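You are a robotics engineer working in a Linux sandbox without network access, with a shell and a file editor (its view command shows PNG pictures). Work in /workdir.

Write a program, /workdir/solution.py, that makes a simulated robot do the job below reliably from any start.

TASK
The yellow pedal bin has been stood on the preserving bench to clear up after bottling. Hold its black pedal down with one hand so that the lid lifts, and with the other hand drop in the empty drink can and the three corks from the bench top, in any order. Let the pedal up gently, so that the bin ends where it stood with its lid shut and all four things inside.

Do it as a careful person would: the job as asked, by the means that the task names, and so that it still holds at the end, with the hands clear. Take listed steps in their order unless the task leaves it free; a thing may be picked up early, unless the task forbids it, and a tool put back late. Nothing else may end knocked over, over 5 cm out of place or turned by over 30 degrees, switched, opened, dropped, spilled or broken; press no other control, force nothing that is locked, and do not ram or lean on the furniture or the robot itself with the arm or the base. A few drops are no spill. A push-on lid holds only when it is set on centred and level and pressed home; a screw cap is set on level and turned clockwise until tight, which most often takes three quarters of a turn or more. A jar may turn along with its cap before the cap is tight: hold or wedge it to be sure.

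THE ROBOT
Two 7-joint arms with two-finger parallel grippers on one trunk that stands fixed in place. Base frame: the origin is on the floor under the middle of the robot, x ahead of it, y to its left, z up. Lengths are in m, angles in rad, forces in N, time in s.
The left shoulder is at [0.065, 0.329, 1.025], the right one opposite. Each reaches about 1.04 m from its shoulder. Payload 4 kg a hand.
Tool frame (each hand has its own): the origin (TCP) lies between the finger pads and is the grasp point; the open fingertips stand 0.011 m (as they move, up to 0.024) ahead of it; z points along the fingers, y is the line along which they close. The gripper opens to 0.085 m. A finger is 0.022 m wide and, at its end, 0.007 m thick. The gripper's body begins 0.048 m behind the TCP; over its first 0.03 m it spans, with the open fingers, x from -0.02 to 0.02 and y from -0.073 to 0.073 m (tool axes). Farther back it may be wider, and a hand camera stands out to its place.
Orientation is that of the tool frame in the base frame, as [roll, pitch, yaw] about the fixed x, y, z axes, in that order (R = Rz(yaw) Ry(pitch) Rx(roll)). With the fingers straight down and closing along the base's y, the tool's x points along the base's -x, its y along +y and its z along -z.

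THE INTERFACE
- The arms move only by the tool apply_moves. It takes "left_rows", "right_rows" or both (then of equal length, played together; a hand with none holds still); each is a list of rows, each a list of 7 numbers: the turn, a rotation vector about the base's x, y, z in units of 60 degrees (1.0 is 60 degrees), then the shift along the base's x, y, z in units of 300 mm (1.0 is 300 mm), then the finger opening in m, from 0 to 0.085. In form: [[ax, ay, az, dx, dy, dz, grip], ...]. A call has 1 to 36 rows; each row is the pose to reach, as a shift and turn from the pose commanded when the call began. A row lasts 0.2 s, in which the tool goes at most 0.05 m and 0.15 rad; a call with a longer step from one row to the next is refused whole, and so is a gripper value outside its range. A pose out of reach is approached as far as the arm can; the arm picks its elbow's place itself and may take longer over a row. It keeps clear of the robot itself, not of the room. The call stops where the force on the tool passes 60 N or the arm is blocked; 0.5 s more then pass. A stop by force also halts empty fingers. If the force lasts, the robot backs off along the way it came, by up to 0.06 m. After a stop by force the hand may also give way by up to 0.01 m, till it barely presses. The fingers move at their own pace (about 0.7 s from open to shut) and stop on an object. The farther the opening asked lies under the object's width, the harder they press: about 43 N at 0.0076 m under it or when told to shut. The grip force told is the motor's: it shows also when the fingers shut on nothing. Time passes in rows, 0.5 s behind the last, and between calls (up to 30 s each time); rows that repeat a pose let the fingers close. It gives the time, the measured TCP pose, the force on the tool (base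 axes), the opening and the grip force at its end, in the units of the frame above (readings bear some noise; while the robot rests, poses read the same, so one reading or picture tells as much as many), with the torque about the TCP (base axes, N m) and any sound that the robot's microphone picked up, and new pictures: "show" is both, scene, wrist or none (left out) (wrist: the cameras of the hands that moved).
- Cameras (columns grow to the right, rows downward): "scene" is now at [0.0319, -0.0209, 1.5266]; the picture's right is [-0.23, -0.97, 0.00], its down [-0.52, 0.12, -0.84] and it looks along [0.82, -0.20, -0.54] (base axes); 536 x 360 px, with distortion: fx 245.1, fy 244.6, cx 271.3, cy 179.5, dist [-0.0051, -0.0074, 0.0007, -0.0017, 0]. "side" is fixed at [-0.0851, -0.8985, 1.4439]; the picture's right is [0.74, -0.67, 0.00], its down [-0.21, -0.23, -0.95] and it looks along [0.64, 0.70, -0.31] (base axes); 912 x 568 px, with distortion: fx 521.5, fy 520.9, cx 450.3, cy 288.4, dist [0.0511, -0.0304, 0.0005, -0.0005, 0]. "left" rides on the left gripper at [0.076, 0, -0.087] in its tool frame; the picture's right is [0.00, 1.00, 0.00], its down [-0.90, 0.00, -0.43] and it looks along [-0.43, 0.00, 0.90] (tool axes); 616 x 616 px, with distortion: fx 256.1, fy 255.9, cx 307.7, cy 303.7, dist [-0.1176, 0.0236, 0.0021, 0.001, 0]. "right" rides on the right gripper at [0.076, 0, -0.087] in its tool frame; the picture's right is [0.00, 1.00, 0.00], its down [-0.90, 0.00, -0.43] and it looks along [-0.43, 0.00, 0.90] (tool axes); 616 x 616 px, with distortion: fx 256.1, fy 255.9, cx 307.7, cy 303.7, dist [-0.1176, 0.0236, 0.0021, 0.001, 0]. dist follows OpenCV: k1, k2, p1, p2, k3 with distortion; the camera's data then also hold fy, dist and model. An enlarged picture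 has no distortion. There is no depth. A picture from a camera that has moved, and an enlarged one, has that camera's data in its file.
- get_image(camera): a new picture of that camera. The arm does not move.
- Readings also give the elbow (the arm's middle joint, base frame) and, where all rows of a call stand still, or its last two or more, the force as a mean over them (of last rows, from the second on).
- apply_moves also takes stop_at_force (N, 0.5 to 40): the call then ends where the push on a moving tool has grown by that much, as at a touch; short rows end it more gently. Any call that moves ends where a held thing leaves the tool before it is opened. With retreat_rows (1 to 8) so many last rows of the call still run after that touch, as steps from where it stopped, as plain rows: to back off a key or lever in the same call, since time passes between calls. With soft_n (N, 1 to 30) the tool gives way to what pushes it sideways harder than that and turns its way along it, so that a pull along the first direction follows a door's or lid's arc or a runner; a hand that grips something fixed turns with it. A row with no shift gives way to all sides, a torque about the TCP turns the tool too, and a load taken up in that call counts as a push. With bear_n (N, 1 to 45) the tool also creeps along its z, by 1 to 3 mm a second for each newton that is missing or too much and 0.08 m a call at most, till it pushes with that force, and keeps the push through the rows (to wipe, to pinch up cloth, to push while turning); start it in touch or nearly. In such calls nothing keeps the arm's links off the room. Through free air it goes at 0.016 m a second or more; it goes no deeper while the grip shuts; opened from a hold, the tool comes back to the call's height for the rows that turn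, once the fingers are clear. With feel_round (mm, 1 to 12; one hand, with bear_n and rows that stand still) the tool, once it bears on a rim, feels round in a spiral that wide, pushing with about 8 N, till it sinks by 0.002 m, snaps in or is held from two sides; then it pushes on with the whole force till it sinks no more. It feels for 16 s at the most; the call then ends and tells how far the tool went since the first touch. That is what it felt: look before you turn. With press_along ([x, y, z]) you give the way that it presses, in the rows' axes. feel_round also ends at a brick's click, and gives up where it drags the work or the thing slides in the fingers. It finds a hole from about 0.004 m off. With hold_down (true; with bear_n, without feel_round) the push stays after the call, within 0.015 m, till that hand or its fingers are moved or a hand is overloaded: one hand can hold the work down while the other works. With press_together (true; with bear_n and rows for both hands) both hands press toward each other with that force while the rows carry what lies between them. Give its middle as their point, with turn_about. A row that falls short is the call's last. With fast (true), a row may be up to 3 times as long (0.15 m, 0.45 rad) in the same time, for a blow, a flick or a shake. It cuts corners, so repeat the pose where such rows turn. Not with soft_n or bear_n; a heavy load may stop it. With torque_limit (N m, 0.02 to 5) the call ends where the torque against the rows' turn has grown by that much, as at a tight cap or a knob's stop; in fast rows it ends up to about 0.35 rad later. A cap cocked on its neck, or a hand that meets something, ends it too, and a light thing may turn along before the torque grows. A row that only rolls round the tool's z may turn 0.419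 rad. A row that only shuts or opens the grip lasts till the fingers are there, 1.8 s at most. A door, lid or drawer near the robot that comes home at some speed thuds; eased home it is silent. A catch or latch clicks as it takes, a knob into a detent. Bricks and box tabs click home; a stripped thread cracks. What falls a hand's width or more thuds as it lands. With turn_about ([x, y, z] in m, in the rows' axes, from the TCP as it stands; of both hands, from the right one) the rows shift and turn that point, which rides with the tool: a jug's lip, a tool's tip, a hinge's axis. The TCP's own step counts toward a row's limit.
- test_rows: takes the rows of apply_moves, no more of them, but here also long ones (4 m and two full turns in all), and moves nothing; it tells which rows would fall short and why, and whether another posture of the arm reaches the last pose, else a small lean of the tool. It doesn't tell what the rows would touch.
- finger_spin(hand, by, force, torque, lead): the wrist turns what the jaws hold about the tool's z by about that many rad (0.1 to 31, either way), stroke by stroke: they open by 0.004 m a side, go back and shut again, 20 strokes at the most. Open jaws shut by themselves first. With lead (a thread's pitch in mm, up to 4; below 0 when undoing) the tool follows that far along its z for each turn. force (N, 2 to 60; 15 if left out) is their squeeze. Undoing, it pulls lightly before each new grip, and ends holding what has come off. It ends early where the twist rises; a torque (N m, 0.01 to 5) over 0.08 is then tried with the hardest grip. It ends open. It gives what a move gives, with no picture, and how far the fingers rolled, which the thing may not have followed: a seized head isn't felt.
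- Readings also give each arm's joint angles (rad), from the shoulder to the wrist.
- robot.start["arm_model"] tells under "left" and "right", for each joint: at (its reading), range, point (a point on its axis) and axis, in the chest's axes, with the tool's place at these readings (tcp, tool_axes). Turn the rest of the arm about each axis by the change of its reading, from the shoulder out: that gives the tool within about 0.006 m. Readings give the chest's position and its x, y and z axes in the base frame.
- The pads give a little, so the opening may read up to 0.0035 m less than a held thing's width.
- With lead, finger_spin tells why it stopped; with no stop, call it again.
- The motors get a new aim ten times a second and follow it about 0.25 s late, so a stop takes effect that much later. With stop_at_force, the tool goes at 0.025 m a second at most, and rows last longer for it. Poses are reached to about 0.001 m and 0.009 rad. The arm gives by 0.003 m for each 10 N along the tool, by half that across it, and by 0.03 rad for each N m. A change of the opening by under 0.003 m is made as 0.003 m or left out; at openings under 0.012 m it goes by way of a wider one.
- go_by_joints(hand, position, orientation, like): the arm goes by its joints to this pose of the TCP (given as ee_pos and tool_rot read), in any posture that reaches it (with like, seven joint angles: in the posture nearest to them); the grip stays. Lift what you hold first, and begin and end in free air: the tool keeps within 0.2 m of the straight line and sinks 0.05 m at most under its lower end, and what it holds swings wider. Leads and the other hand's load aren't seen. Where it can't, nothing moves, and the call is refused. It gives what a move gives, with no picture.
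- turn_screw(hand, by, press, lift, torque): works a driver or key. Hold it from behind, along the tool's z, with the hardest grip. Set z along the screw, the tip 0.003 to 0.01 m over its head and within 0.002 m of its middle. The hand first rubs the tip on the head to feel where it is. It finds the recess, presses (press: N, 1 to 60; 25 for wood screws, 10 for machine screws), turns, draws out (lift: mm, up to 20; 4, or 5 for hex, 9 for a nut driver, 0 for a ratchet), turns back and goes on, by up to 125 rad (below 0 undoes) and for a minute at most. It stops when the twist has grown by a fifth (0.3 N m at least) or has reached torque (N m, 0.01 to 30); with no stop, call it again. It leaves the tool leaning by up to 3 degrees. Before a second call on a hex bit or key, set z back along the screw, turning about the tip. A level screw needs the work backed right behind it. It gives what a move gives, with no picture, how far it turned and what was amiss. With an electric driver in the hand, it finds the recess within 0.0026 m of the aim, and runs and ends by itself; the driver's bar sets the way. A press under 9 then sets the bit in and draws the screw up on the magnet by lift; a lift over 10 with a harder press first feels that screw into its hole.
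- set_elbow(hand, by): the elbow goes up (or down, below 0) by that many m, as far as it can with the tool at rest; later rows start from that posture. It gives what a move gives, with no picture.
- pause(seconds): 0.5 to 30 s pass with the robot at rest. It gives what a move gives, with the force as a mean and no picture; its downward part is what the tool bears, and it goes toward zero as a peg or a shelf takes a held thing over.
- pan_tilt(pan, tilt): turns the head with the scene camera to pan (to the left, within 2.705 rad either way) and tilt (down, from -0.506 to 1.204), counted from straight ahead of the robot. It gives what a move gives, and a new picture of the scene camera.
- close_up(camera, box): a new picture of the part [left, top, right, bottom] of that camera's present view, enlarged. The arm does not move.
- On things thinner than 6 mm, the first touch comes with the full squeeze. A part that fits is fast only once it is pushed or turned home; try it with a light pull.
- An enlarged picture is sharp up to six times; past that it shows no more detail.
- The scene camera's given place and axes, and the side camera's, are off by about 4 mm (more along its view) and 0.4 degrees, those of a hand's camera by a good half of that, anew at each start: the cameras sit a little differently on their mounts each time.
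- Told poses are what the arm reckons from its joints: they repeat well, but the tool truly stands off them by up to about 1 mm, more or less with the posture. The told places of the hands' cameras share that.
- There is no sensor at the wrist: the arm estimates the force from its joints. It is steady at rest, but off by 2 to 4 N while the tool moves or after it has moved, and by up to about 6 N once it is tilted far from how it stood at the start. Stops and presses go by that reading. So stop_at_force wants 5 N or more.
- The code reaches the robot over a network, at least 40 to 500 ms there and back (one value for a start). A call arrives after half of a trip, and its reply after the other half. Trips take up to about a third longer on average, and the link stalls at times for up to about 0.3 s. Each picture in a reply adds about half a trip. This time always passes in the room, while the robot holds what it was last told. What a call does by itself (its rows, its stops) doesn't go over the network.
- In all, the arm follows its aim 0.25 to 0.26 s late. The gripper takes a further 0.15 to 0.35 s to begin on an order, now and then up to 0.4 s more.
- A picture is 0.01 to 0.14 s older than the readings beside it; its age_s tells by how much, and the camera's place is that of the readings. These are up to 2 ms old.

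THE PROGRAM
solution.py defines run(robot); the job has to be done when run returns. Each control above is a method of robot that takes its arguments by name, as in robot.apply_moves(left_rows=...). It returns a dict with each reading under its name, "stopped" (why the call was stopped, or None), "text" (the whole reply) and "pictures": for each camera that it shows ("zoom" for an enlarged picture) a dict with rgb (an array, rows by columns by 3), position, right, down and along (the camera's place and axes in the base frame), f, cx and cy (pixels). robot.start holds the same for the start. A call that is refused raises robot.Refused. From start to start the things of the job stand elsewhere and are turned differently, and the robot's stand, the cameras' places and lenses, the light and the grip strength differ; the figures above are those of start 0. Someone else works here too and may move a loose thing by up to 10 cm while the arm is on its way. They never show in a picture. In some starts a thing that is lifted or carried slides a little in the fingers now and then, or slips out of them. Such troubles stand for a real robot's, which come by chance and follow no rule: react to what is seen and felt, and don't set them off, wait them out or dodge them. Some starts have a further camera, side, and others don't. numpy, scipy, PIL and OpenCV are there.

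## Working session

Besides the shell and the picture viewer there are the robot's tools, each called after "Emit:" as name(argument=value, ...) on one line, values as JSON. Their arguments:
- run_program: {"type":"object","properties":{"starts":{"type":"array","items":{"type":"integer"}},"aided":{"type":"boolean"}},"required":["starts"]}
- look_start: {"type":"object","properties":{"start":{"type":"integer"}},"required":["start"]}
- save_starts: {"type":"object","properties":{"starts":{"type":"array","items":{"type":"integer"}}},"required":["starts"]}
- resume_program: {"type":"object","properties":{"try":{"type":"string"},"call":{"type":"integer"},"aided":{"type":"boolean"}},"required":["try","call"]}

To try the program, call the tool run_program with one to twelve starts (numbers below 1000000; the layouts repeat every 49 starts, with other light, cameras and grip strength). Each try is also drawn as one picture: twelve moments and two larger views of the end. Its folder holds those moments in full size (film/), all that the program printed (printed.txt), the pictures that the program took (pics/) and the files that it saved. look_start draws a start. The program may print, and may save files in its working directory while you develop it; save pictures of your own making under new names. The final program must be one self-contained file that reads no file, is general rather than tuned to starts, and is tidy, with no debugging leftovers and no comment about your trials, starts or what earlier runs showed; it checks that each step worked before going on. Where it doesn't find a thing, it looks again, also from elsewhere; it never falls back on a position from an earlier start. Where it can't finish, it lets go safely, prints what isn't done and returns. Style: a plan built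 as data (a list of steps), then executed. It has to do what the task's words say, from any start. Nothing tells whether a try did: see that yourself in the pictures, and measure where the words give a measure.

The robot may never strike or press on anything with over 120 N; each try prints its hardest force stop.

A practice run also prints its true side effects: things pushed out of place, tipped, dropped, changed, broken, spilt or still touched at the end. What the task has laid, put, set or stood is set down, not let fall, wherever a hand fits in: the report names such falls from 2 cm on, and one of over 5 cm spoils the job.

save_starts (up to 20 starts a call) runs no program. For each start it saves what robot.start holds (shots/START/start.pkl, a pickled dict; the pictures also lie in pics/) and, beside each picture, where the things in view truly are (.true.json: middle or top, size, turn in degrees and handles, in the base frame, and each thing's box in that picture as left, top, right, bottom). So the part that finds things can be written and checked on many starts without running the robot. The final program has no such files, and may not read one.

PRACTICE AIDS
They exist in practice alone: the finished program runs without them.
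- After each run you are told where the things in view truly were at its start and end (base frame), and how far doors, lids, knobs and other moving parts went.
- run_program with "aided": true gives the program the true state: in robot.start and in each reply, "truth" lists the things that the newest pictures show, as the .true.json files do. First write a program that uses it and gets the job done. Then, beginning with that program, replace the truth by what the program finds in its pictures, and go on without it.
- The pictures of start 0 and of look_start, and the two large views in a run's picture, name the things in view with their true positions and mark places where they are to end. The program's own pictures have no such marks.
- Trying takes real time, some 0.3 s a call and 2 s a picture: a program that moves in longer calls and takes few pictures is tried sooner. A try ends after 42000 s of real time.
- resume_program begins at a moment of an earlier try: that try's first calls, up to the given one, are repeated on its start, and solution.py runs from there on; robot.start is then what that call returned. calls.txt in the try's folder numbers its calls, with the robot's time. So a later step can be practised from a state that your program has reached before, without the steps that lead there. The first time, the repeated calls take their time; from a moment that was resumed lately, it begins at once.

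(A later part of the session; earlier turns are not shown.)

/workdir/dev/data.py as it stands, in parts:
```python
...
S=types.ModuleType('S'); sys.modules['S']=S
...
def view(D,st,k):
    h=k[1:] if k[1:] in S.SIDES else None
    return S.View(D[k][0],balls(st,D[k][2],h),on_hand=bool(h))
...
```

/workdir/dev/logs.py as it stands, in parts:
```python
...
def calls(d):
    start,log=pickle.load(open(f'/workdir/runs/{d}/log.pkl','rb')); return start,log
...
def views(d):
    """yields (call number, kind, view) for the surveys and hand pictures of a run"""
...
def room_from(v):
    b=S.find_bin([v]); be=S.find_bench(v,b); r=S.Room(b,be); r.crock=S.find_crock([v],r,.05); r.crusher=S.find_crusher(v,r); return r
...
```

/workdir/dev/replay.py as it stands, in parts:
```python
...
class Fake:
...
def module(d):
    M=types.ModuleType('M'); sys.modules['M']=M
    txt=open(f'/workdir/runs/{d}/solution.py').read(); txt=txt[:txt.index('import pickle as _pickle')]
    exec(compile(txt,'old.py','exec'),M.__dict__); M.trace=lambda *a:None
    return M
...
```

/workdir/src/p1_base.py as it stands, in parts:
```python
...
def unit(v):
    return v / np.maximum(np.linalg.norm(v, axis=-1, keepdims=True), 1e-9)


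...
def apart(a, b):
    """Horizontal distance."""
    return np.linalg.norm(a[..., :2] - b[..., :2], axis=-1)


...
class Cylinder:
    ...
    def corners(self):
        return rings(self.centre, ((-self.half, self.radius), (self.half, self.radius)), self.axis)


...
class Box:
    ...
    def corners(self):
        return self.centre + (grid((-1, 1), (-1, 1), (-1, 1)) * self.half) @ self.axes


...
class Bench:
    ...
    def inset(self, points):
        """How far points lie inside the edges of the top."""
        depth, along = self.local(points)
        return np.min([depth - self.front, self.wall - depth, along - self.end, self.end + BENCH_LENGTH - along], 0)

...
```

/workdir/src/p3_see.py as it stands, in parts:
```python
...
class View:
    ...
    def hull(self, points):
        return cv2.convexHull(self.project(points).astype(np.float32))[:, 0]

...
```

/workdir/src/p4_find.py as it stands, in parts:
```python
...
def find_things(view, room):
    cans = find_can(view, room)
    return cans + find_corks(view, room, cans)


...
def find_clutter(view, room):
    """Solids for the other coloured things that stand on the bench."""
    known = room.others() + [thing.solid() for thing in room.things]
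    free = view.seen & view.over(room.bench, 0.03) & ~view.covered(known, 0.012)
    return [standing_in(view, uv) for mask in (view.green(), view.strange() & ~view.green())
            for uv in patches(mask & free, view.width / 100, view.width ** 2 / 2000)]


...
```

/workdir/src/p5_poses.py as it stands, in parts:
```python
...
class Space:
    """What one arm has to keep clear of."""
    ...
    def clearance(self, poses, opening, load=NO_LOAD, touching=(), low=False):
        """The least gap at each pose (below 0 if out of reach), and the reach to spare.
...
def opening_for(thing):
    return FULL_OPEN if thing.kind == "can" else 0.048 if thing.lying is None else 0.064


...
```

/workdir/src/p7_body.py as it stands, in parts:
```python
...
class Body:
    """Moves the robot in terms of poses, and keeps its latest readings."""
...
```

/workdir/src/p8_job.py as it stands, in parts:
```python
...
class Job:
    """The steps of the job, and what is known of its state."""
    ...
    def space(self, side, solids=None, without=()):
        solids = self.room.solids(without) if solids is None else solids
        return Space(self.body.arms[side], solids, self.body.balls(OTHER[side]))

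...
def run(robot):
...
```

```bash
cd /workdir; cat dev/replay.py dev/t_lid3.py dev/logs.py dev/show.py; ls runs/026_start134; cat runs/026_start134/trace.txt | cut -c1-260 | grep -v '^ease\|^press' | head -80; sed -n 128,142p runs/026_start134/calls.txt | cut -c1-200
```

```text
"""Replays a logged run against the solution.py stored in its folder (or the current src)."""
from logs import *
class Diverged(BaseException): pass
class Refused(Exception): pass
class Fake:
    Refused=Refused
    def __init__(s,d,upto=None): s.start,s.log=calls(d); s.i=0; s.upto=upto
    def __getattr__(s,name):
        def f(**kw):
            if s.i>=len(s.log) or s.upto and s.i>=s.upto: raise Diverged(f'end at {s.i}')
            n,k,o=s.log[s.i]
            if n!=name: raise Diverged(f'call {s.i+1}: {name} vs {n}')
            s.i+=1
            if isinstance(o,str): raise Refused(o)
            return o
        return f
def module(d):
    M=types.ModuleType('M'); sys.modules['M']=M
    txt=open(f'/workdir/runs/{d}/solution.py').read(); txt=txt[:txt.index('import pickle as _pickle')]
    exec(compile(txt,'old.py','exec'),M.__dict__); M.trace=lambda *a:None
    return M
def convert(x,M):
    """the same objects as instances of the current classes"""
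    if isinstance(x,(list,tuple)): return type(x)(convert(y,M) for y in x)
    if isinstance(x,dict): return {k:convert(v,M) for k,v in x.items()}
    if type(x).__module__=='M' :
        y=object.__new__(getattr(S,type(x).__name__)); y.__dict__.update(convert(x.__dict__,M)); return y
    return x
def failed_routes(d):
    M=module(d); out=[]; orig=M.Space.route; fake=Fake(d)
    def route(self,*a):
        try: r=orig(self,*a); out.append((fake.i,True,convert(self,M),convert(a,M))); return r
        except M.Trouble: out.append((fake.i,False,convert(self,M),convert(a,M))); raise
    M.Space.route=route
    try: M.run(fake)
    except Diverged as e: print(e)
    return out
if __name__=='__main__':
    for d in sys.argv[1:]:
        R=failed_routes(d); pickle.dump(R,open(f'routes_{d}.pkl','wb')); print(d,len(R),[(i,a[0],a[1]) for i,ok,s,a in R if not ok])
from replay import *
d=sys.argv[1]
M=module(d); fake=Fake(d); orig=M.mouth_shows; ims=[]
def ms(view,bin_):
    r=orig(view,bin_)
    mouth = M.Cylinder(M.at_height(bin_.xy, M.BIN_RIM_Z), 0.8 * M.BIN_MOUTH, 0.001)
    a=view.covered([mouth]); pixels = a & view.seen & ~view.covered(bin_.raised_lid() if bin_.lid else [], 0.015)
    print(fake.i,r,'lid',bin_.lid,'px',a.sum(),pixels.sum(),'yellow',view.bin_yellow()[pixels].mean() if pixels.any() else None)
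    u,v=np.argwhere(a).mean(0)[::-1].astype(int)
    o=view.rgb.copy(); o2=o.copy(); o2[pixels]=(0.5*o2[pixels]+[0,0,127]).astype(np.uint8)
    f=lambda o:cv2.resize(np.pad(o,((80,80),(80,80),(0,0)))[v+20:v+140,u+20:u+140],None,fx=2.5,fy=2.5,interpolation=cv2.INTER_CUBIC)
    im=np.vstack([f(o),f(o2)]); cv2.putText(im,f'{fake.i} {r}',(5,20),0,.6,(255,0,0),2); ims.append(im)
    return r
M.mouth_shows=ms
try: M.run(fake)
except Diverged as e: print(e)
cv2.imwrite('/workdir/view/lid.png',np.hstack(ims[:5])[...,::-1])
from data import *
def calls(d):
    start,log=pickle.load(open(f'/workdir/runs/{d}/log.pkl','rb')); return start,log
class B(S.Body):
    def __init__(s,start):
        s.state=dict(start); s.arms={h:S.Arm(start,h) for h in S.SIDES}
def views(d):
    """yields (call number, kind, view) for the surveys and hand pictures of a run"""
    start,log=calls(d); b=B(start)
    for i,(n,k,o) in enumerate(log):
        if isinstance(o,str): continue
        b.state.update(o)
        if n=='pan_tilt':
            z=[]
            for n2,k2,o2 in log[i+1:]:
                if n2!='close_up': break
                z.append(o2['pictures']['zoom'])
            p=o['pictures']['scene']; balls=b.all_balls()
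            yield i+1,('survey' if len(z)==6 else 'bin' if z else 'plain'),(lambda p=p,z=z,balls=balls:S.View(S.mosaic(p,z) if z else p,balls))
        if n=='get_image':
            p=o['pictures'][k['camera']]; balls=b.all_balls()
            bes=np.linalg.norm(balls[:,:3]-p['position'],axis=1)<balls[:,3]+.03
            yield i+1,k['camera'],(lambda p=p,balls=balls[~bes]:S.View(p,balls,on_hand=True))
def room_from(v):
    b=S.find_bin([v]); be=S.find_bench(v,b); r=S.Room(b,be); r.crock=S.find_crock([v],r,.05); r.crusher=S.find_crusher(v,r); return r
def draw(v,room,things):
    o=v.rgb.copy(); be=room.bench
    for so in room.crock+room.crusher+room.clutter+room.cruet+room.bin.solids(): cv2.polylines(o,[np.int32(v.hull(so.corners()))],True,(0,255,255),1)
    for t in things: cv2.polylines(o,[np.int32(v.hull(t.solid().corners()))],True,(255,0,0),2)
    return o
from logs import *
d=sys.argv[1]; a,b=int(sys.argv[2]),int(sys.argv[3]); sides=sys.argv[4:] or S.SIDES
start,log=calls(d)
from scipy.spatial.transform import Rotation as R
def ang(o,h):
    M=R.from_euler('xyz',o[h+'_tool_rot']).as_matrix(); z=M[:,2]
    return round(float(S.heading_of(z))),round(float(np.degrees(-np.arcsin(z[2]))))
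for i,(n,k,o) in enumerate(log,1):
    if a<=i<=b:
        if isinstance(o,str): print(i,n,'REFUSED',o[:100]); continue
        s=f'{i} {n[:9]} t={o.get("time")}'
        if n=='apply_moves':
            for h in sides:
                if h+'_rows' in k:
                    r=np.array(k[h+'_rows']); s+=f' {h[0]} n={len(r)} d={(r[-1,3:6]*.3).round(3)} g={r[-1,6]:.3f} -> {np.round(o[h+"_ee_pos"],3)} {ang(o,h)} F={np.round(o[h+"_wrist_force"],0)} gap={o[h+"_finger_gap"]:.4f} gf={o[h+"_grip_force"]:.0f}'
                    if 'J' in sys.argv[0:1] or len(sys.argv)>4: s+=f' J={np.round(o[h+"_joint angles"],2)}'
            if o.get('stopped'): s+=' STOP '+o['stopped'][:70]
            if o.get('heard'): s+=' heard '+str(o['heard'])
        else: s+=' '+str({kk:(np.round(v,2) if not isinstance(v,str) else v) for kk,v in k.items()})[:90]
        print(s)
calls.txt
film
film.png
log.pkl
pics
printed.txt
solution.py
trace.txt
step get_ready [] 0.0
step survey [] 17.5
crock [0.936 0.333] 0.29388067761999537
cruet [0.599 0.392] 0.8218792211044681 1.8336796294678104
cruet [1.11  0.268] 0.006688337542443262 0.2862491419095087
cruet [0.966 0.357] -0.11643021546089961 0.27807430185591864
cruet [0.593 0.531] 0.030801807810685564 0.24821581440152876
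cruet [0.901 0.718] 0.06053694794082475 0.23594107935333086
crock [0.928 0.335] 0.36249920151042325
Approach(turn=np.float64(-30.0), shift=array([-0.015,  0.   ]), pedal_hand='right', cost=np.float64(6.00129485127859), moves=[], things=[Thing(kind='can', xy=array([ 0.543, -0.124]), lying=None, rough=True), Thing(kind='cork', xy=array([0.603, 0.022]), lying=N
step move_bin [np.float64(-30.0), array([-0.015,  0.   ])] 36.1
squeeze [array([ 4. , 16.2,  1.6]), array([  4. , -21.3,  -1.4])]
arc [array([ 6.9, 16.2,  1.7]), array([ -3.3, -16.5,  -0.6])]
stroke -25 [[93.73, 1.0, -31.27, 14.0, -90.0], [-86.27, 1.0, 8.73, 14.0, 90.0]] turned -22.6 off [-0.011  0.   ]
squeeze [array([ 4.4, 13.2,  2.2]), array([  4.9, -19.2,  -0.2])]
arc [array([ 1.3, 17.1,  1.4]), array([  0.3, -17.7,   0.2])]
stroke -9 [[88.83, 1.0, -46.17, 14.0, -90.0], [-91.17, 1.0, 16.33, 14.0, 90.0]] turned -34.8 off [-0.012  0.004]
squeeze [array([ 7.2, 14.6,  0. ]), array([ -0.8, -21.3,   0.1])]
arc [array([ 5.9, 18. ,  1. ]), array([ -5.7, -17.2,   0.1])]
stroke 7 [[79.05, 1.0, -45.95, 14.0, -90.0], [-100.95, 1.0, 16.55, 14.0, 90.0]] turned -27.6 off [-0.014  0.005]
step press_pedal ['right'] 155.9
   [ 89 apply_moves 180.7 None ['heard: click'] ]
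step drop_in ['left', Thing(kind='can', xy=array([ 0.543, -0.124]), lying=None, rough=True)] 184.5
head error [ 0.005 -0.001]
   [ 110 apply_moves 222.2 None ['heard: thud'] ]
step drop_in ['left', Thing(kind='cork', xy=array([0.609, 0.021]), lying=None, rough=False)] 224.9
head error [ 0.002 -0.001]
   [ 128 apply_moves 264.2 None ['heard: thud'] ]
step drop_in ['left', Thing(kind='cork', xy=array([0.582, 0.466]), lying=None, rough=True)] 266.2
head error [-0.007 -0.002]
   [ 152 apply_moves 326.9 None ['heard: thud'] ]
step drop_in ['left', Thing(kind='cork', xy=array([0.774, 0.209]), lying=None, rough=False)] 329.5
   [ 170 apply_moves 370.2 None ['heard: thud'] ]
step put_back [] 372.2
step park [] 372.2
step ease_pedal_up [] 384.6
step park [] 459.9
step check_lid_shut [] 468.6
step survey [] 469.9
cruet [0.601 0.388] 0.8266147872839786 1.7738512656126835
cruet [0.976 0.436] 0.09375290771975875 0.4547965099479234
cruet [0.436 0.5  ] 0.010087947991206813 0.1579442281988408
cruet [0.88  0.702] 0.06585252522433 0.2861886644264479
cruet [0.964 0.328] 0.03590069319015974 0.32756130005127426
Approach(turn=0.0, shift=array([0., 0.]), pedal_hand='', cost=10.0, moves=[], things=[])
step restore_bin [] 471.3
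squeeze [array([ 9.7, 15.2, -1.3]), array([ -2.3, -20.2,   0.7])]
arc [array([ 2.1, 18.3,  0.8]), array([ -0.8, -16.6,   0.2])]
stroke 30 [[68.67, 1.0, -38.83, 14.0, -90.0], [-111.33, 1.0, 8.67, 14.0, 90.0]] turned 6.4 off [0.007 0.004]
squeeze [array([ 6.8, 15.9,  1. ]), array([  1. , -19.7,   1. ])]
arc [array([ 3.3, 18.9,  0.6]), array([  0.4, -15.7,  -0.4])]
stroke -8 [[84.28, 1.0, -38.22, 14.0, -90.0], [-95.72, 1.0, 16.78, 14.0, 90.0]] turned -2.6 off [-0.006  0.006]
step park [] 579.6
128 266.2 s apply_moves
129 268.7 s go_by_joints
130 272.4 s go_by_joints
131 276.4 s go_by_joints
132 281.0 s go_by_joints
133 283.5 s go_by_joints
134 283.7 s get_image
135 285.4 s apply_moves
136 288.4 s apply_moves
137 290.6 s apply_moves
138 292.9 s apply_moves
139 295.5 s go_by_joints
140 297.9 s go_by_joints
141 299.7 s go_by_joints
142 304.5 s go_by_joints
```

```bash
cd /workdir/dev; cat > t_lettuce.py <<'EOF'
from replay import *
d=sys.argv[1]; at=int(sys.argv[2])
M=module(d); fake=Fake(d,at+2); orig=M.Job.line_up; ims=[]
oc=M.find_clutter
def fc(view,room):
    r=oc(view,room); print('clutter at call',fake.i,[(c.centre.round(3),round(c.radius,3),round(2*c.half,3)) for c in r])
    o=view.rgb.copy()
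    for so in r: cv2.polylines(o,[np.int32(view.hull(so.corners()))],True,(255,0,255),2)
    ims.append(o); return r
M.find_clutter=fc
oh=M.Body.hand_view; last=[None]
def hv(self,*a,**k): last[0]=oh(self,*a,**k); return last[0]
M.Body.hand_view=hv
def lu(self,side,thing,place):
    p=orig(self,side,thing,place)
    sp=self.space(side,without=[thing])
    print(fake.i,thing,p.round(3),sp.clearance(p,M.opening_for(thing),low=True)[0])
    if fake.i>=at-3:
        for so in self.room.clutter+self.room.cruet:
            print(so.centre.round(3),round(so.radius,3),round(2*so.half,3),M.Space(sp.arm,[so],M.NO_LOAD).clearance(p,M.opening_for(thing),low=True)[0].round(3))
        v=last[0]; o=v.rgb.copy()
        for so in self.room.clutter+self.room.cruet: cv2.polylines(o,[np.int32(v.hull(so.corners()))],True,(255,0,255),1)
        ims.append(o)
    return p
M.Job.line_up=lu
try: M.run(fake)
except Diverged as e: print(e)
H=700
cv2.imwrite('/workdir/view/let.png',np.hstack([cv2.resize(i,None,fx=H/i.shape[0],fy=H/i.shape[0]) for i in ims])[...,::-1])
EOF
python3 t_lettuce.py 026_start134 135; python3 - <<'EOF'
import sys; sys.path.insert(0,'/workdir/dev')
from logs import *
s,l=calls('026_start134')
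for t in s['truth']: print(t)
EOF
```

```text
clutter at call 11 [(array([0.614, 0.569, 0.903]), np.float64(0.054), np.float64(0.086)), (array([0.59 , 0.813, 0.884]), np.float64(0.03), np.float64(0.048)), (array([0.808, 0.726, 0.923]), np.float64(0.079), np.float64(0.126))]
clutter at call 14 []
97 Thing(kind='can', xy=array([ 0.549, -0.125]), lying=None, rough=False) [[  0.513  -0.101   1.05  -33.222  67.5     0.   ]
 [  0.525  -0.11    1.014 -33.222  67.5     0.   ]
 [  0.535  -0.116   0.986 -33.222  67.5     0.   ]
 [  0.545  -0.122   0.958 -33.222  67.5     0.   ]
 [  0.538  -0.118   1.007 -33.222  67.5     0.   ]] [0.075 0.075 0.075 0.075 0.075]
117 Thing(kind='cork', xy=array([0.609, 0.021]), lying=None, rough=False) [[  0.572   0.042   0.989 -29.378  67.5     0.   ]
 [  0.585   0.035   0.952 -29.378  67.5     0.   ]
 [  0.595   0.029   0.924 -29.378  67.5     0.   ]
 [  0.605   0.023   0.896 -29.378  67.5     0.   ]
 [  0.598   0.027   0.945 -29.378  67.5     0.   ]] [0.075 0.075 0.075 0.075 0.075]
135 Thing(kind='cork', xy=array([0.575, 0.464]), lying=None, rough=False) [[ 0.507  0.471  0.974 -5.394 52.5    0.   ]
 [ 0.531  0.468  0.942 -5.394 52.5    0.   ]
 [ 0.549  0.467  0.919 -5.394 52.5    0.   ]
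 [ 0.567  0.465  0.895 -5.394 52.5    0.   ]
 [ 0.555  0.466  0.941 -5.394 52.5    0.   ]] [0.057 0.035 0.022 0.01  0.017]
[0.614 0.566 0.903] 0.054 0.086 [0.057 0.037 0.024 0.01  0.023]
[0.591 0.809 0.884] 0.03 0.048 [0.075 0.075 0.075 0.074 0.075]
[0.809 0.722 0.923] 0.079 0.126 [0.075 0.075 0.075 0.074 0.075]
[0.6   0.388 0.905] 0.035 0.09 [0.058 0.035 0.022 0.011 0.017]
end at 137
{'name': 'empty lemonade can', 'centre': [0.546, -0.125, 0.917], 'size': [0.066, 0.066, 0.115], 'yaw': 65.0, 'tilt': 0, 'foot_top_z': [0.86, 0.975]}
{'name': 'yellow recycling bin', 'centre': [0.945, -0.188, 1.032], 'size': [0.25, 0.25, 0.345], 'yaw': 1.0, 'tilt': 0, 'foot_top_z': [0.86, 1.205]}
{'name': 'cork', 'centre': [0.608, 0.021, 0.881], 'size': [0.024, 0.024, 0.042], 'yaw': 77.0, 'tilt': 0, 'foot_top_z': [0.86, 0.902]}
{'name': 'cork', 'centre': [0.574, 0.462, 0.881], 'size': [0.024, 0.024, 0.042], 'yaw': 43.0, 'tilt': 0, 'foot_top_z': [0.86, 0.902]}
{'name': 'cork', 'centre': [0.771, 0.209, 0.881], 'size': [0.024, 0.024, 0.042], 'yaw': 48.0, 'tilt': 0, 'foot_top_z': [0.86, 0.902]}
{'name': 'vinegar cruet', 'centre': [0.6, 0.388, 0.902], 'size': [0.064, 0.061, 0.085], 'yaw': -90.0, 'tilt': 0, 'foot_top_z': [0.86, 0.945]}
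{'name': 'lettuce', 'centre': [0.6, 0.55, 0.906], 'size': [0.114, 0.113, 0.092], 'yaw': -90.0, 'tilt': 0, 'foot_top_z': [0.86, 0.952]}
```

View /workdir/view/let.png

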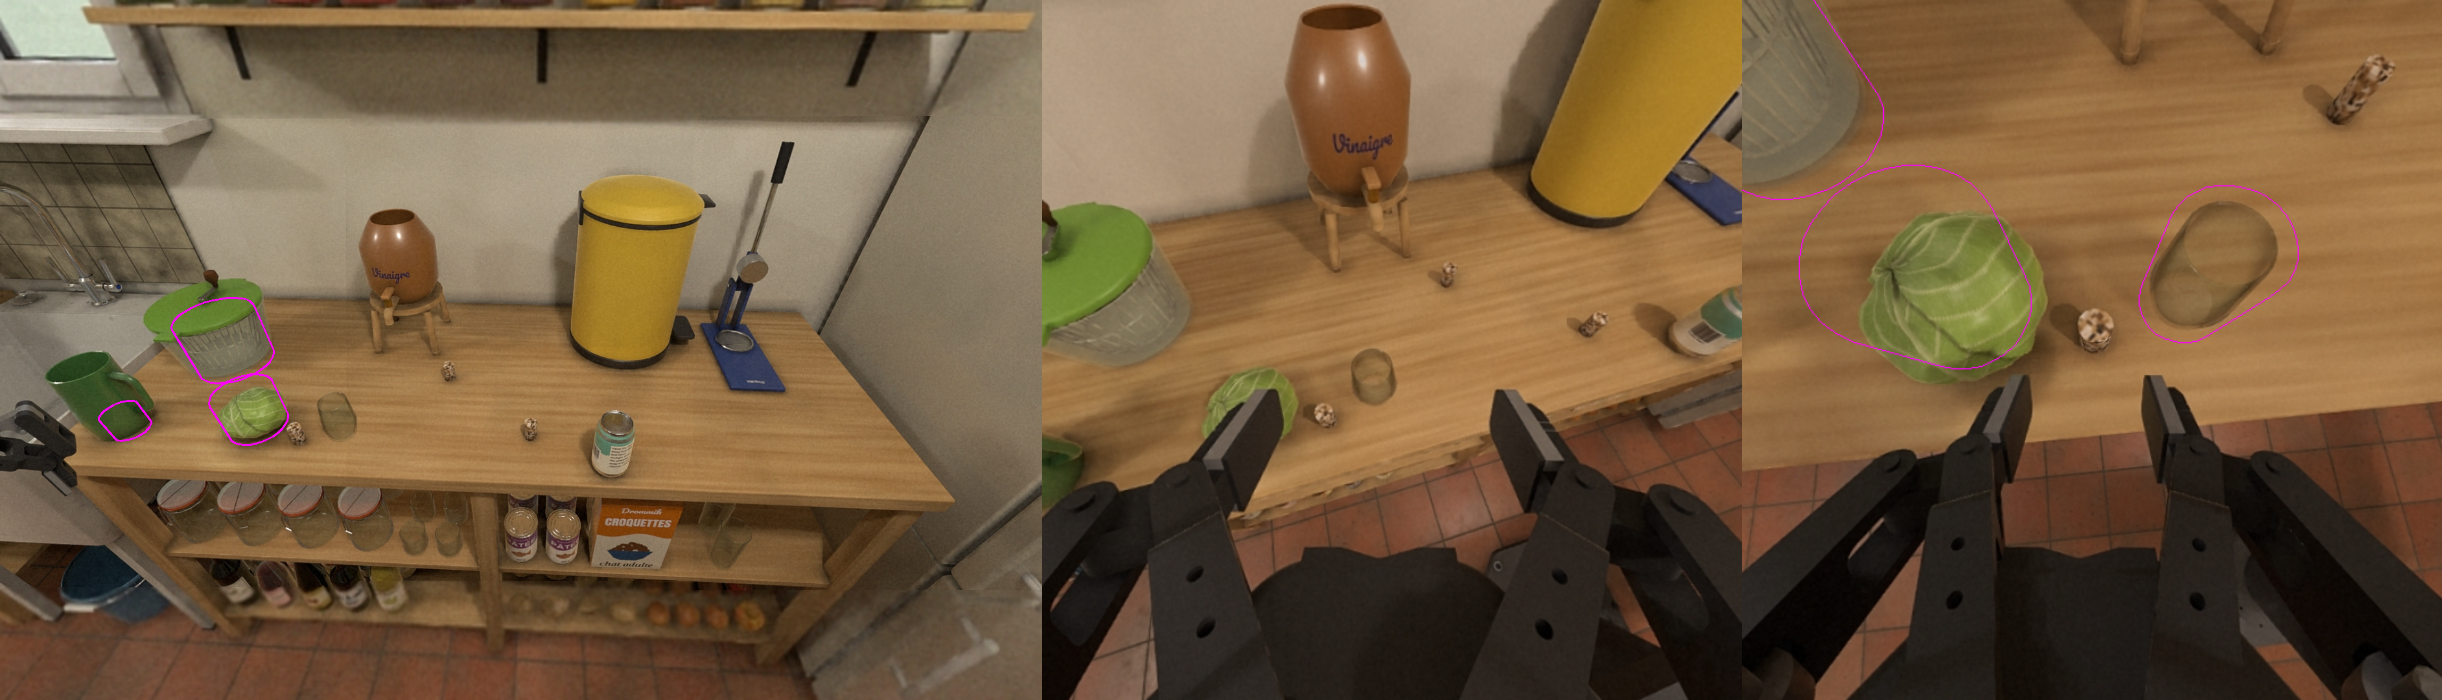

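```bash
cd /workdir/dev; cat > t_clutter.py <<'EOF'
from logs import *
import glob,os
seen=set()
for p in sorted(glob.glob('/workdir/runs/02[3-6]_*')):
    d=os.path.basename(p)
    try: s,l=calls(d)
    except Exception: continue
    T=[t for t in s.get('truth',[]) if t['name'] not in ('empty lemonade can','yellow recycling bin','cork','vinegar cruet')]
    for n,k,o in l[:14]:
        if not isinstance(o,str):
            for t in o.get('truth',[]) or []:
                if t['name'] not in ('empty lemonade can','yellow recycling bin','cork','vinegar cruet') and t['name'] not in [x['name'] for x in T]: T.append(t)
    for i,k,f in views(d):
        if k=='survey':
            v=f(); r=room_from(v); r.things=S.find_things(v,r); C=S.find_clutter(v,r)
            out=[]
            for t in T:
                c=np.array(t['centre'])
                if c[2]<.86 or c[2]>1.1 or r.bench.inset(c)<0: continue
                near=[x for x in C if S.apart(x.centre,c)<.1]
                if not near: out.append(f"{t['name']} {c[:2]} MISSED"); continue
                x=min(near,key=lambda x:S.apart(x.centre,c)); u=S.unit((c-v.origin)[:2]); e=(x.centre-c)[:2]
                out.append(f"{t['name']} {c[:2]} r={t['size'][0]/2:.3f} h={t['size'][2]:.3f} along={e@u:+.3f} side={e@[-u[1],u[0]]:+.3f} R={x.radius:.3f} H={2*x.half:.3f}")
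            print(d,len(C),' | '.join(out)); break
EOF
timeout 550 python3 t_clutter.py
```

```text
crock [0.89  0.391] 0.3637529376149522
023_start56 3 lettuce [0.55 0.6 ] r=0.057 h=0.092 along=+0.026 side=+0.006 R=0.054 H=0.086 | vinegar crock tap [0.765 0.38 ] MISSED | can crusher [ 0.838 -0.42 ] MISSED
crock [0.944 0.339] 0.39653565548472924
023_start57 3 lettuce [0.6  0.55] r=0.057 h=0.092 along=+0.028 side=+0.003 R=0.054 H=0.086 | vinegar crock tap [0.815 0.33 ] MISSED | yellow recycling bin pedal [0.83  0.141] MISSED | vinegar crock [0.899 0.33 ] MISSED
crock [0.946 0.438] 0.30234222822563384
023_start59 2 yellow recycling bin pedal [ 0.678 -0.149] MISSED | lettuce [0.6  0.65] r=0.057 h=0.092 along=+0.030 side=+0.001 R=0.054 H=0.087
crock [0.896 0.392] 0.3964265167980808
023_start60 2 lettuce [0.55 0.6 ] r=0.057 h=0.092 along=+0.022 side=+0.005 R=0.054 H=0.086 | vinegar crock tap [0.765 0.38 ] MISSED | yellow recycling bin pedal [ 0.799 -0.023] MISSED | can crusher [ 0.838 -0.42 ] MISSED
crock [0.878 0.388] 0.3550423017743268
023_start61 3 lettuce [0.55 0.6 ] r=0.057 h=0.092 along=+0.010 side=+0.012 R=0.053 H=0.085 | vinegar crock tap [0.765 0.38 ] MISSED | yellow recycling bin pedal [0.681 0.045] MISSED
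crock [0.947 0.334] 0.3948598397568737
023_start62 2 lettuce [0.6  0.55] r=0.057 h=0.092 along=+0.027 side=+0.003 R=0.054 H=0.087 | yellow recycling bin pedal [ 0.863 -0.28 ] MISSED | can crusher [ 0.888 -0.47 ] MISSED
crock [0.892 0.429] 0.2976742678650973
023_start63 3 vinegar crock tap [0.765 0.43 ] MISSED | lettuce [0.55 0.65] r=0.057 h=0.092 along=+0.022 side=-0.006 R=0.053 H=0.085
crock [0.889 0.381] 0.261286113403685
023_start64 3 yellow recycling bin pedal [0.546 0.13 ] MISSED | lettuce [0.55 0.6 ] r=0.057 h=0.092 along=+0.017 side=-0.001 R=0.053 H=0.085 | vinegar crock tap [0.765 0.38 ] MISSED
crock [0.88  0.379] 0.2927464473164158
023_start65 3 lettuce [0.55 0.6 ] r=0.057 h=0.092 along=+0.014 side=+0.002 R=0.053 H=0.085 | vinegar crock tap [0.765 0.38 ] MISSED
crock [0.903 0.387] 0.2966969946915714
023_start66 2 lettuce [0.55 0.6 ] r=0.057 h=0.092 along=+0.030 side=-0.004 R=0.053 H=0.086 | vinegar crock tap [0.765 0.38 ] MISSED
crock [0.898 0.435] 0.30107313918424644
023_start67 3 vinegar crock tap [0.765 0.43 ] MISSED | lettuce [0.55 0.65] r=0.057 h=0.092 along=+0.024 side=-0.007 R=0.053 H=0.085 | vinegar crock [0.849 0.43 ] MISSED | yellow recycling bin pedal [0.88  0.131] MISSED
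crock [0.942 0.385] 0.3695041422986343
023_start69 3 lettuce [0.6 0.6] r=0.057 h=0.092 along=+0.025 side=-0.002 R=0.053 H=0.085 | vinegar crock tap [0.815 0.38 ] MISSED | yellow recycling bin pedal [0.849 0.088] MISSED | vinegar crock [0.899 0.38 ] MISSED
crock [0.886 0.386] 0.34024649270192214
024_start109 3 lettuce [0.55 0.6 ] r=0.057 h=0.092 along=+0.019 side=+0.007 R=0.053 H=0.085 | vinegar crock tap [0.765 0.38 ] MISSED | vinegar crock [0.849 0.38 ] MISSED
crock [0.896 0.377] 0.2779527723728591
024_start115 2 lettuce [0.55 0.6 ] r=0.057 h=0.092 along=+0.021 side=-0.009 R=0.053 H=0.085 | vinegar crock tap [0.765 0.38 ] MISSED
crock [0.885 0.437] 0.3086581475488587
024_start116 2 vinegar crock tap [0.765 0.43 ] MISSED | lettuce [0.55 0.65] r=0.057 h=0.092 along=+0.024 side=+0.006 R=0.054 H=0.086 | vinegar crock [0.849 0.43 ] MISSED | yellow recycling bin pedal [0.88  0.131] MISSED
crock [0.887 0.378] 0.2629338171849091
024_start117 3 lettuce [0.55 0.6 ] r=0.057 h=0.092 along=+0.018 side=-0.003 R=0.053 H=0.085 | vinegar crock tap [0.765 0.38 ] MISSED | yellow recycling bin pedal [ 0.709 -0.163] MISSED
crock [0.913 0.39 ] 0.47396145383780375
024_start121 2 lettuce [0.55 0.6 ] r=0.057 h=0.092 along=+0.038 side=-0.003 R=0.055 H=0.087 | vinegar crock tap [0.765 0.38 ] MISSED | vinegar crock [0.849 0.38 ] MISSED
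crock [0.889 0.435] 0.2917679599484545
024_start129 2 vinegar crock tap [0.765 0.43 ] MISSED | lettuce [0.55 0.65] r=0.057 h=0.092 along=+0.024 side=+0.002 R=0.054 H=0.086
crock [0.898 0.387] 0.34973479521468864
024_start133 2 lettuce [0.55 0.6 ] r=0.057 h=0.092 along=+0.031 side=+0.001 R=0.054 H=0.086 | vinegar crock tap [0.765 0.38 ] MISSED | vinegar crock [0.849 0.38 ] MISSED | yellow recycling bin pedal [0.845 0.066] MISSED
crock [0.901 0.386] 0.32351426940543937
024_start137 2 lettuce [0.55 0.6 ] r=0.057 h=0.092 along=+0.032 side=-0.003 R=0.054 H=0.086 | vinegar crock tap [0.765 0.38 ] MISSED | vinegar crock [0.849 0.38 ] MISSED
crock [0.877 0.383] 0.27441922254459544
024_start138 3 lettuce [0.55 0.6 ] r=0.057 h=0.092 along=+0.012 side=+0.006 R=0.053 H=0.084 | vinegar crock tap [0.765 0.38 ] MISSED
crock [0.895 0.386] 0.3628645351990429
024_start139 2 lettuce [0.55 0.6 ] r=0.057 h=0.092 along=+0.021 side=+0.000 R=0.054 H=0.086 | vinegar crock tap [0.765 0.38 ] MISSED | yellow recycling bin pedal [0.783 0.154] MISSED | vinegar crock [0.849 0.38 ] MISSED
crock [0.894 0.398] 0.3807473324066586
024_start140 2 lettuce [0.55 0.6 ] r=0.057 h=0.092 along=+0.031 side=+0.012 R=0.054 H=0.086 | vinegar crock tap [0.765 0.38 ] MISSED | vinegar crock [0.849 0.38 ] MISSED
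crock [0.931 0.383] 0.28633574955500585
024_start144 3 lettuce [0.6 0.6] r=0.057 h=0.092 along=+0.022 side=+0.004 R=0.053 H=0.086 | vinegar crock tap [0.815 0.38 ] MISSED
crock [0.891 0.583] 0.3121794169529564
025_start101 2 lettuce [0.55 0.8 ] r=0.057 h=0.092 along=+0.029 side=+0.000 R=0.053 H=0.086 | vinegar crock tap [0.765 0.58 ] MISSED | vinegar crock [0.849 0.58 ] MISSED | yellow recycling bin pedal [0.939 0.239] MISSED
crock [0.885 0.437] 0.3054397165812346
025_start116 2 vinegar crock tap [0.765 0.43 ] MISSED | lettuce [0.55 0.65] r=0.057 h=0.092 along=+0.024 side=+0.006 R=0.054 H=0.086 | vinegar crock [0.849 0.43 ] MISSED | yellow recycling bin pedal [0.88  0.131] MISSED
crock [0.929 0.379] 0.32304054272273003
025_start119 3 lettuce [0.6 0.6] r=0.057 h=0.092 along=+0.011 side=+0.003 R=0.053 H=0.085 | vinegar crock tap [0.815 0.38 ] MISSED
crock [0.883 0.386] 0.3022328759815549
025_start122 2 lettuce [0.55 0.6 ] r=0.057 h=0.092 along=+0.018 side=+0.005 R=0.053 H=0.085 | vinegar crock tap [0.765 0.38 ] MISSED | vinegar crock [0.849 0.38 ] MISSED | yellow recycling bin pedal [0.801 0.04 ] MISSED
crock [0.887 0.423] 0.26781736453685157
025_start123 2 vinegar crock tap [0.765 0.43 ] MISSED | lettuce [0.55 0.65] r=0.057 h=0.092 along=+0.014 side=-0.007 R=0.053 H=0.085
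crock [0.884 0.425] 0.29958571142840024
025_start124 3 vinegar crock tap [0.765 0.43 ] MISSED | lettuce [0.55 0.65] r=0.057 h=0.092 along=+0.011 side=-0.003 R=0.053 H=0.085
crock [0.903 0.392] 0.3310972005525457
025_start125 2 lettuce [0.55 0.6 ] r=0.057 h=0.092 along=+0.030 side=+0.001 R=0.054 H=0.086 | vinegar crock tap [0.765 0.38 ] MISSED | vinegar crock [0.849 0.38 ] MISSED
crock [0.951 0.386] 0.3065083458874728
025_start126 2 lettuce [0.6 0.6] r=0.057 h=0.092 along=+0.028 side=-0.003 R=0.054 H=0.086 | vinegar crock tap [0.815 0.38 ] MISSED | yellow recycling bin pedal [0.8   0.174] MISSED | vinegar crock [0.899 0.38 ] MISSED
crock [0.944 0.439] 0.35144335683623906
025_start127 2 lettuce [0.6  0.65] r=0.057 h=0.092 along=+0.026 side=+0.005 R=0.054 H=0.087 | vinegar crock tap [0.815 0.43 ] MISSED | vinegar crock [0.899 0.43 ] MISSED | yellow recycling bin pedal [0.842 0.066] MISSED
crock [0.954 0.386] 0.32290009827834126
025_start128 2 lettuce [0.6 0.6] r=0.057 h=0.092 along=+0.030 side=-0.002 R=0.054 H=0.087 | yellow recycling bin pedal [ 0.821 -0.286] MISSED | can crusher [ 0.888 -0.42 ] MISSED
crock [0.942 0.386] 0.29042494816246933
025_start130 3 lettuce [0.6 0.6] r=0.057 h=0.092 along=+0.030 side=+0.002 R=0.054 H=0.086 | vinegar crock tap [0.815 0.38 ] MISSED
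crock [0.894 0.387] 0.311667504099371
025_start135 2 lettuce [0.55 0.6 ] r=0.057 h=0.092 along=+0.023 side=+0.001 R=0.054 H=0.086 | vinegar crock tap [0.765 0.38 ] MISSED | green watering jug [0.55  0.859] MISSED | vinegar crock [0.849 0.38 ] MISSED
crock [0.897 0.39 ] 0.3528082615666346
026_start100 2 lettuce [0.55 0.6 ] r=0.057 h=0.092 along=+0.030 side=-0.000 R=0.054 H=0.086 | vinegar crock tap [0.765 0.38 ] MISSED | yellow recycling bin pedal [ 0.673 -0.146] MISSED | can crusher [ 0.838 -0.42 ] MISSED
crock [0.904 0.396] 0.41011581145058007
026_start103 2 lettuce [0.55 0.6 ] r=0.057 h=0.092 along=+0.034 side=+0.007 R=0.054 H=0.087 | vinegar crock tap [0.765 0.38 ] MISSED | yellow recycling bin pedal [ 0.781 -0.297] MISSED | can crusher [ 0.838 -0.42 ] MISSED
crock [0.903 0.409] 0.2157492028996997
026_start104 3 lettuce [0.6  0.65] r=0.057 h=0.092 along=+0.017 side=+0.005 R=0.054 H=0.086 | vinegar crock tap [0.815 0.43 ] MISSED
crock [0.893 0.443] 0.3960335654127513
026_start107 2 vinegar crock tap [0.765 0.43 ] MISSED | lettuce [0.55 0.65] r=0.057 h=0.092 along=+0.027 side=+0.006 R=0.054 H=0.086 | vinegar crock [0.849 0.43 ] MISSED
crock None 0.0
026_start120 0 yellow recycling bin pedal [0.689 0.402] MISSED | vinegar crock tap [0.308 0.845] MISSED | lettuce [0.    0.849] MISSED | vinegar crock [0.367 0.904] MISSED
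crock [0.936 0.333] 0.29388067761999537
026_start134 3 lettuce [0.6  0.55] r=0.057 h=0.092 along=+0.023 side=+0.005 R=0.054 H=0.086 | vinegar crock tap [0.815 0.33 ] MISSED
crock [0.89  0.384] 0.314019674984779
026_start136 3 lettuce [0.55 0.6 ] r=0.057 h=0.092 along=+0.021 side=-0.000 R=0.053 H=0.085 | vinegar crock tap [0.765 0.38 ] MISSED | yellow recycling bin pedal [0.756 0.094] MISSED | vinegar crock [0.849 0.38 ] MISSED
crock [0.936 0.388] 0.315955124416024
026_start141 3 lettuce [0.6 0.6] r=0.057 h=0.092 along=+0.022 side=+0.009 R=0.054 H=0.086 | vinegar crock tap [0.815 0.38 ] MISSED | vinegar crock [0.899 0.38 ] MISSED
crock [0.887 0.432] 0.3268622216434119
026_start142 2 vinegar crock tap [0.765 0.43 ] MISSED | lettuce [0.55 0.65] r=0.057 h=0.092 along=+0.015 side=+0.003 R=0.053 H=0.085 | can crusher [ 0.838 -0.37 ] MISSED | yellow recycling bin pedal [ 0.859 -0.106] MISSED
crock [0.884 0.479] 0.27051924221675544
026_start143 2 vinegar crock tap [0.765 0.48 ] MISSED | lettuce [0.55 0.7 ] r=0.057 h=0.092 along=+0.020 side=+0.001 R=0.053 H=0.085
crock [0.899 0.386] 0.34386796676248843
026_start146 2 lettuce [0.55 0.6 ] r=0.057 h=0.092 along=+0.025 side=-0.002 R=0.054 H=0.086 | vinegar crock tap [0.765 0.38 ] MISSED | can crusher [ 0.838 -0.42 ] MISSED | yellow recycling bin pedal [ 0.829 -0.198] MISSED
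crock [0.897 0.392] 0.34572135916031155
026_start98 2 lettuce [0.55 0.6 ] r=0.057 h=0.092 along=+0.029 side=+0.006 R=0.054 H=0.086 | vinegar crock tap [0.765 0.38 ] MISSED | yellow recycling bin pedal [0.711 0.184] MISSED | vinegar crock [0.849 0.38 ] MISSED
```

```bash
cd /workdir; head -20 runs/026_start120/trace.txt | cut -c1-250; cat runs/026_start120/printed.txt; ls runs/026_start120/pics | head -20; cd dev; python3 t_lettuce.py 026_start120 24
```

```text
step get_ready [] 0.0
step survey [] 22.9
crock None 0.0
cruet [0.291 0.571] 0.42548142185793403 1.1202009152470636
crock [0.401 0.937] 0.3953661263940214
Approach(turn=np.float64(0.0), shift=array([-0., -0.]), pedal_hand='right', cost=np.float64(5.913225346866188), moves=[('left', Thing(kind='can', xy=array([0.591, 0.221]), lying=None, rough=True), array([0.757, 0.179]))], things=[Thing(kind='cork', x
step move_over ['left', Thing(kind='can', xy=array([0.591, 0.221]), lying=None, rough=True), array([0.757, 0.179])] 46.4
head error [-0.017 -0.004]
step press_pedal ['right'] 80.9
press 0.932 0.922 [-1.5 -0.5 -0.6]
press 0.926 0.922 [-0.5 -1.2  0.3]
press 0.9252 0.922 [-1.4 -2.3  3. ]
press 0.925 0.9252 [-1.1 -1.4  6.2]
press 0.9248 0.9252 [-2.8 -4.1  9.9]
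press 0.9247 0.9252 [-4.1 -5.  13.5]
press 0.9229 0.9252 [-5.  -6.2 15.9]
press 0.918 0.9252 [-4.6 -5.8 14.7]
press 0.9109 0.9252 [-3.6 -5.8 13. ]
   [ 58 apply_moves 125.9 None ['heard: click'] ]
press 0.9008 0.9252 [-1.7 -2.5  8.6]
Done.
real 713 cpu 11 calls 167
000_left.json
000_left.png
000_right.json
000_right.png
000_scene.json
000_scene.png
000_side.json
000_side.png
006_scene.json
006_scene.png
007_scene.json
007_scene.png
008_zoom.json
008_zoom.png
009_zoom.json
009_zoom.png
010_zoom.json
010_zoom.png
011_zoom.json
011_zoom.png
clutter at call 11 []
clutter at call 15 [(array([0.047, 1.117, 0.909]), np.float64(0.062), np.float64(0.099))]
23 Thing(kind='can', xy=array([0.575, 0.218]), lying=None, rough=False) [[ 0.532  0.219  1.05  -1.549 67.5    0.   ]
 [ 0.547  0.218  1.014 -1.549 67.5    0.   ]
 [ 0.559  0.218  0.986 -1.549 67.5    0.   ]
 [ 0.57   0.218  0.958 -1.549 67.5    0.   ]
 [ 0.562  0.218  1.007 -1.549 67.5    0.   ]] [0.075 0.075 0.075 0.075 0.075]
[0.03  1.113 0.909] 0.062 0.099 [0.075 0.075 0.075 0.075 0.075]
[0.274 0.568 0.905] 0.035 0.09 [0.075 0.075 0.075 0.075 0.075]
end at 26
```

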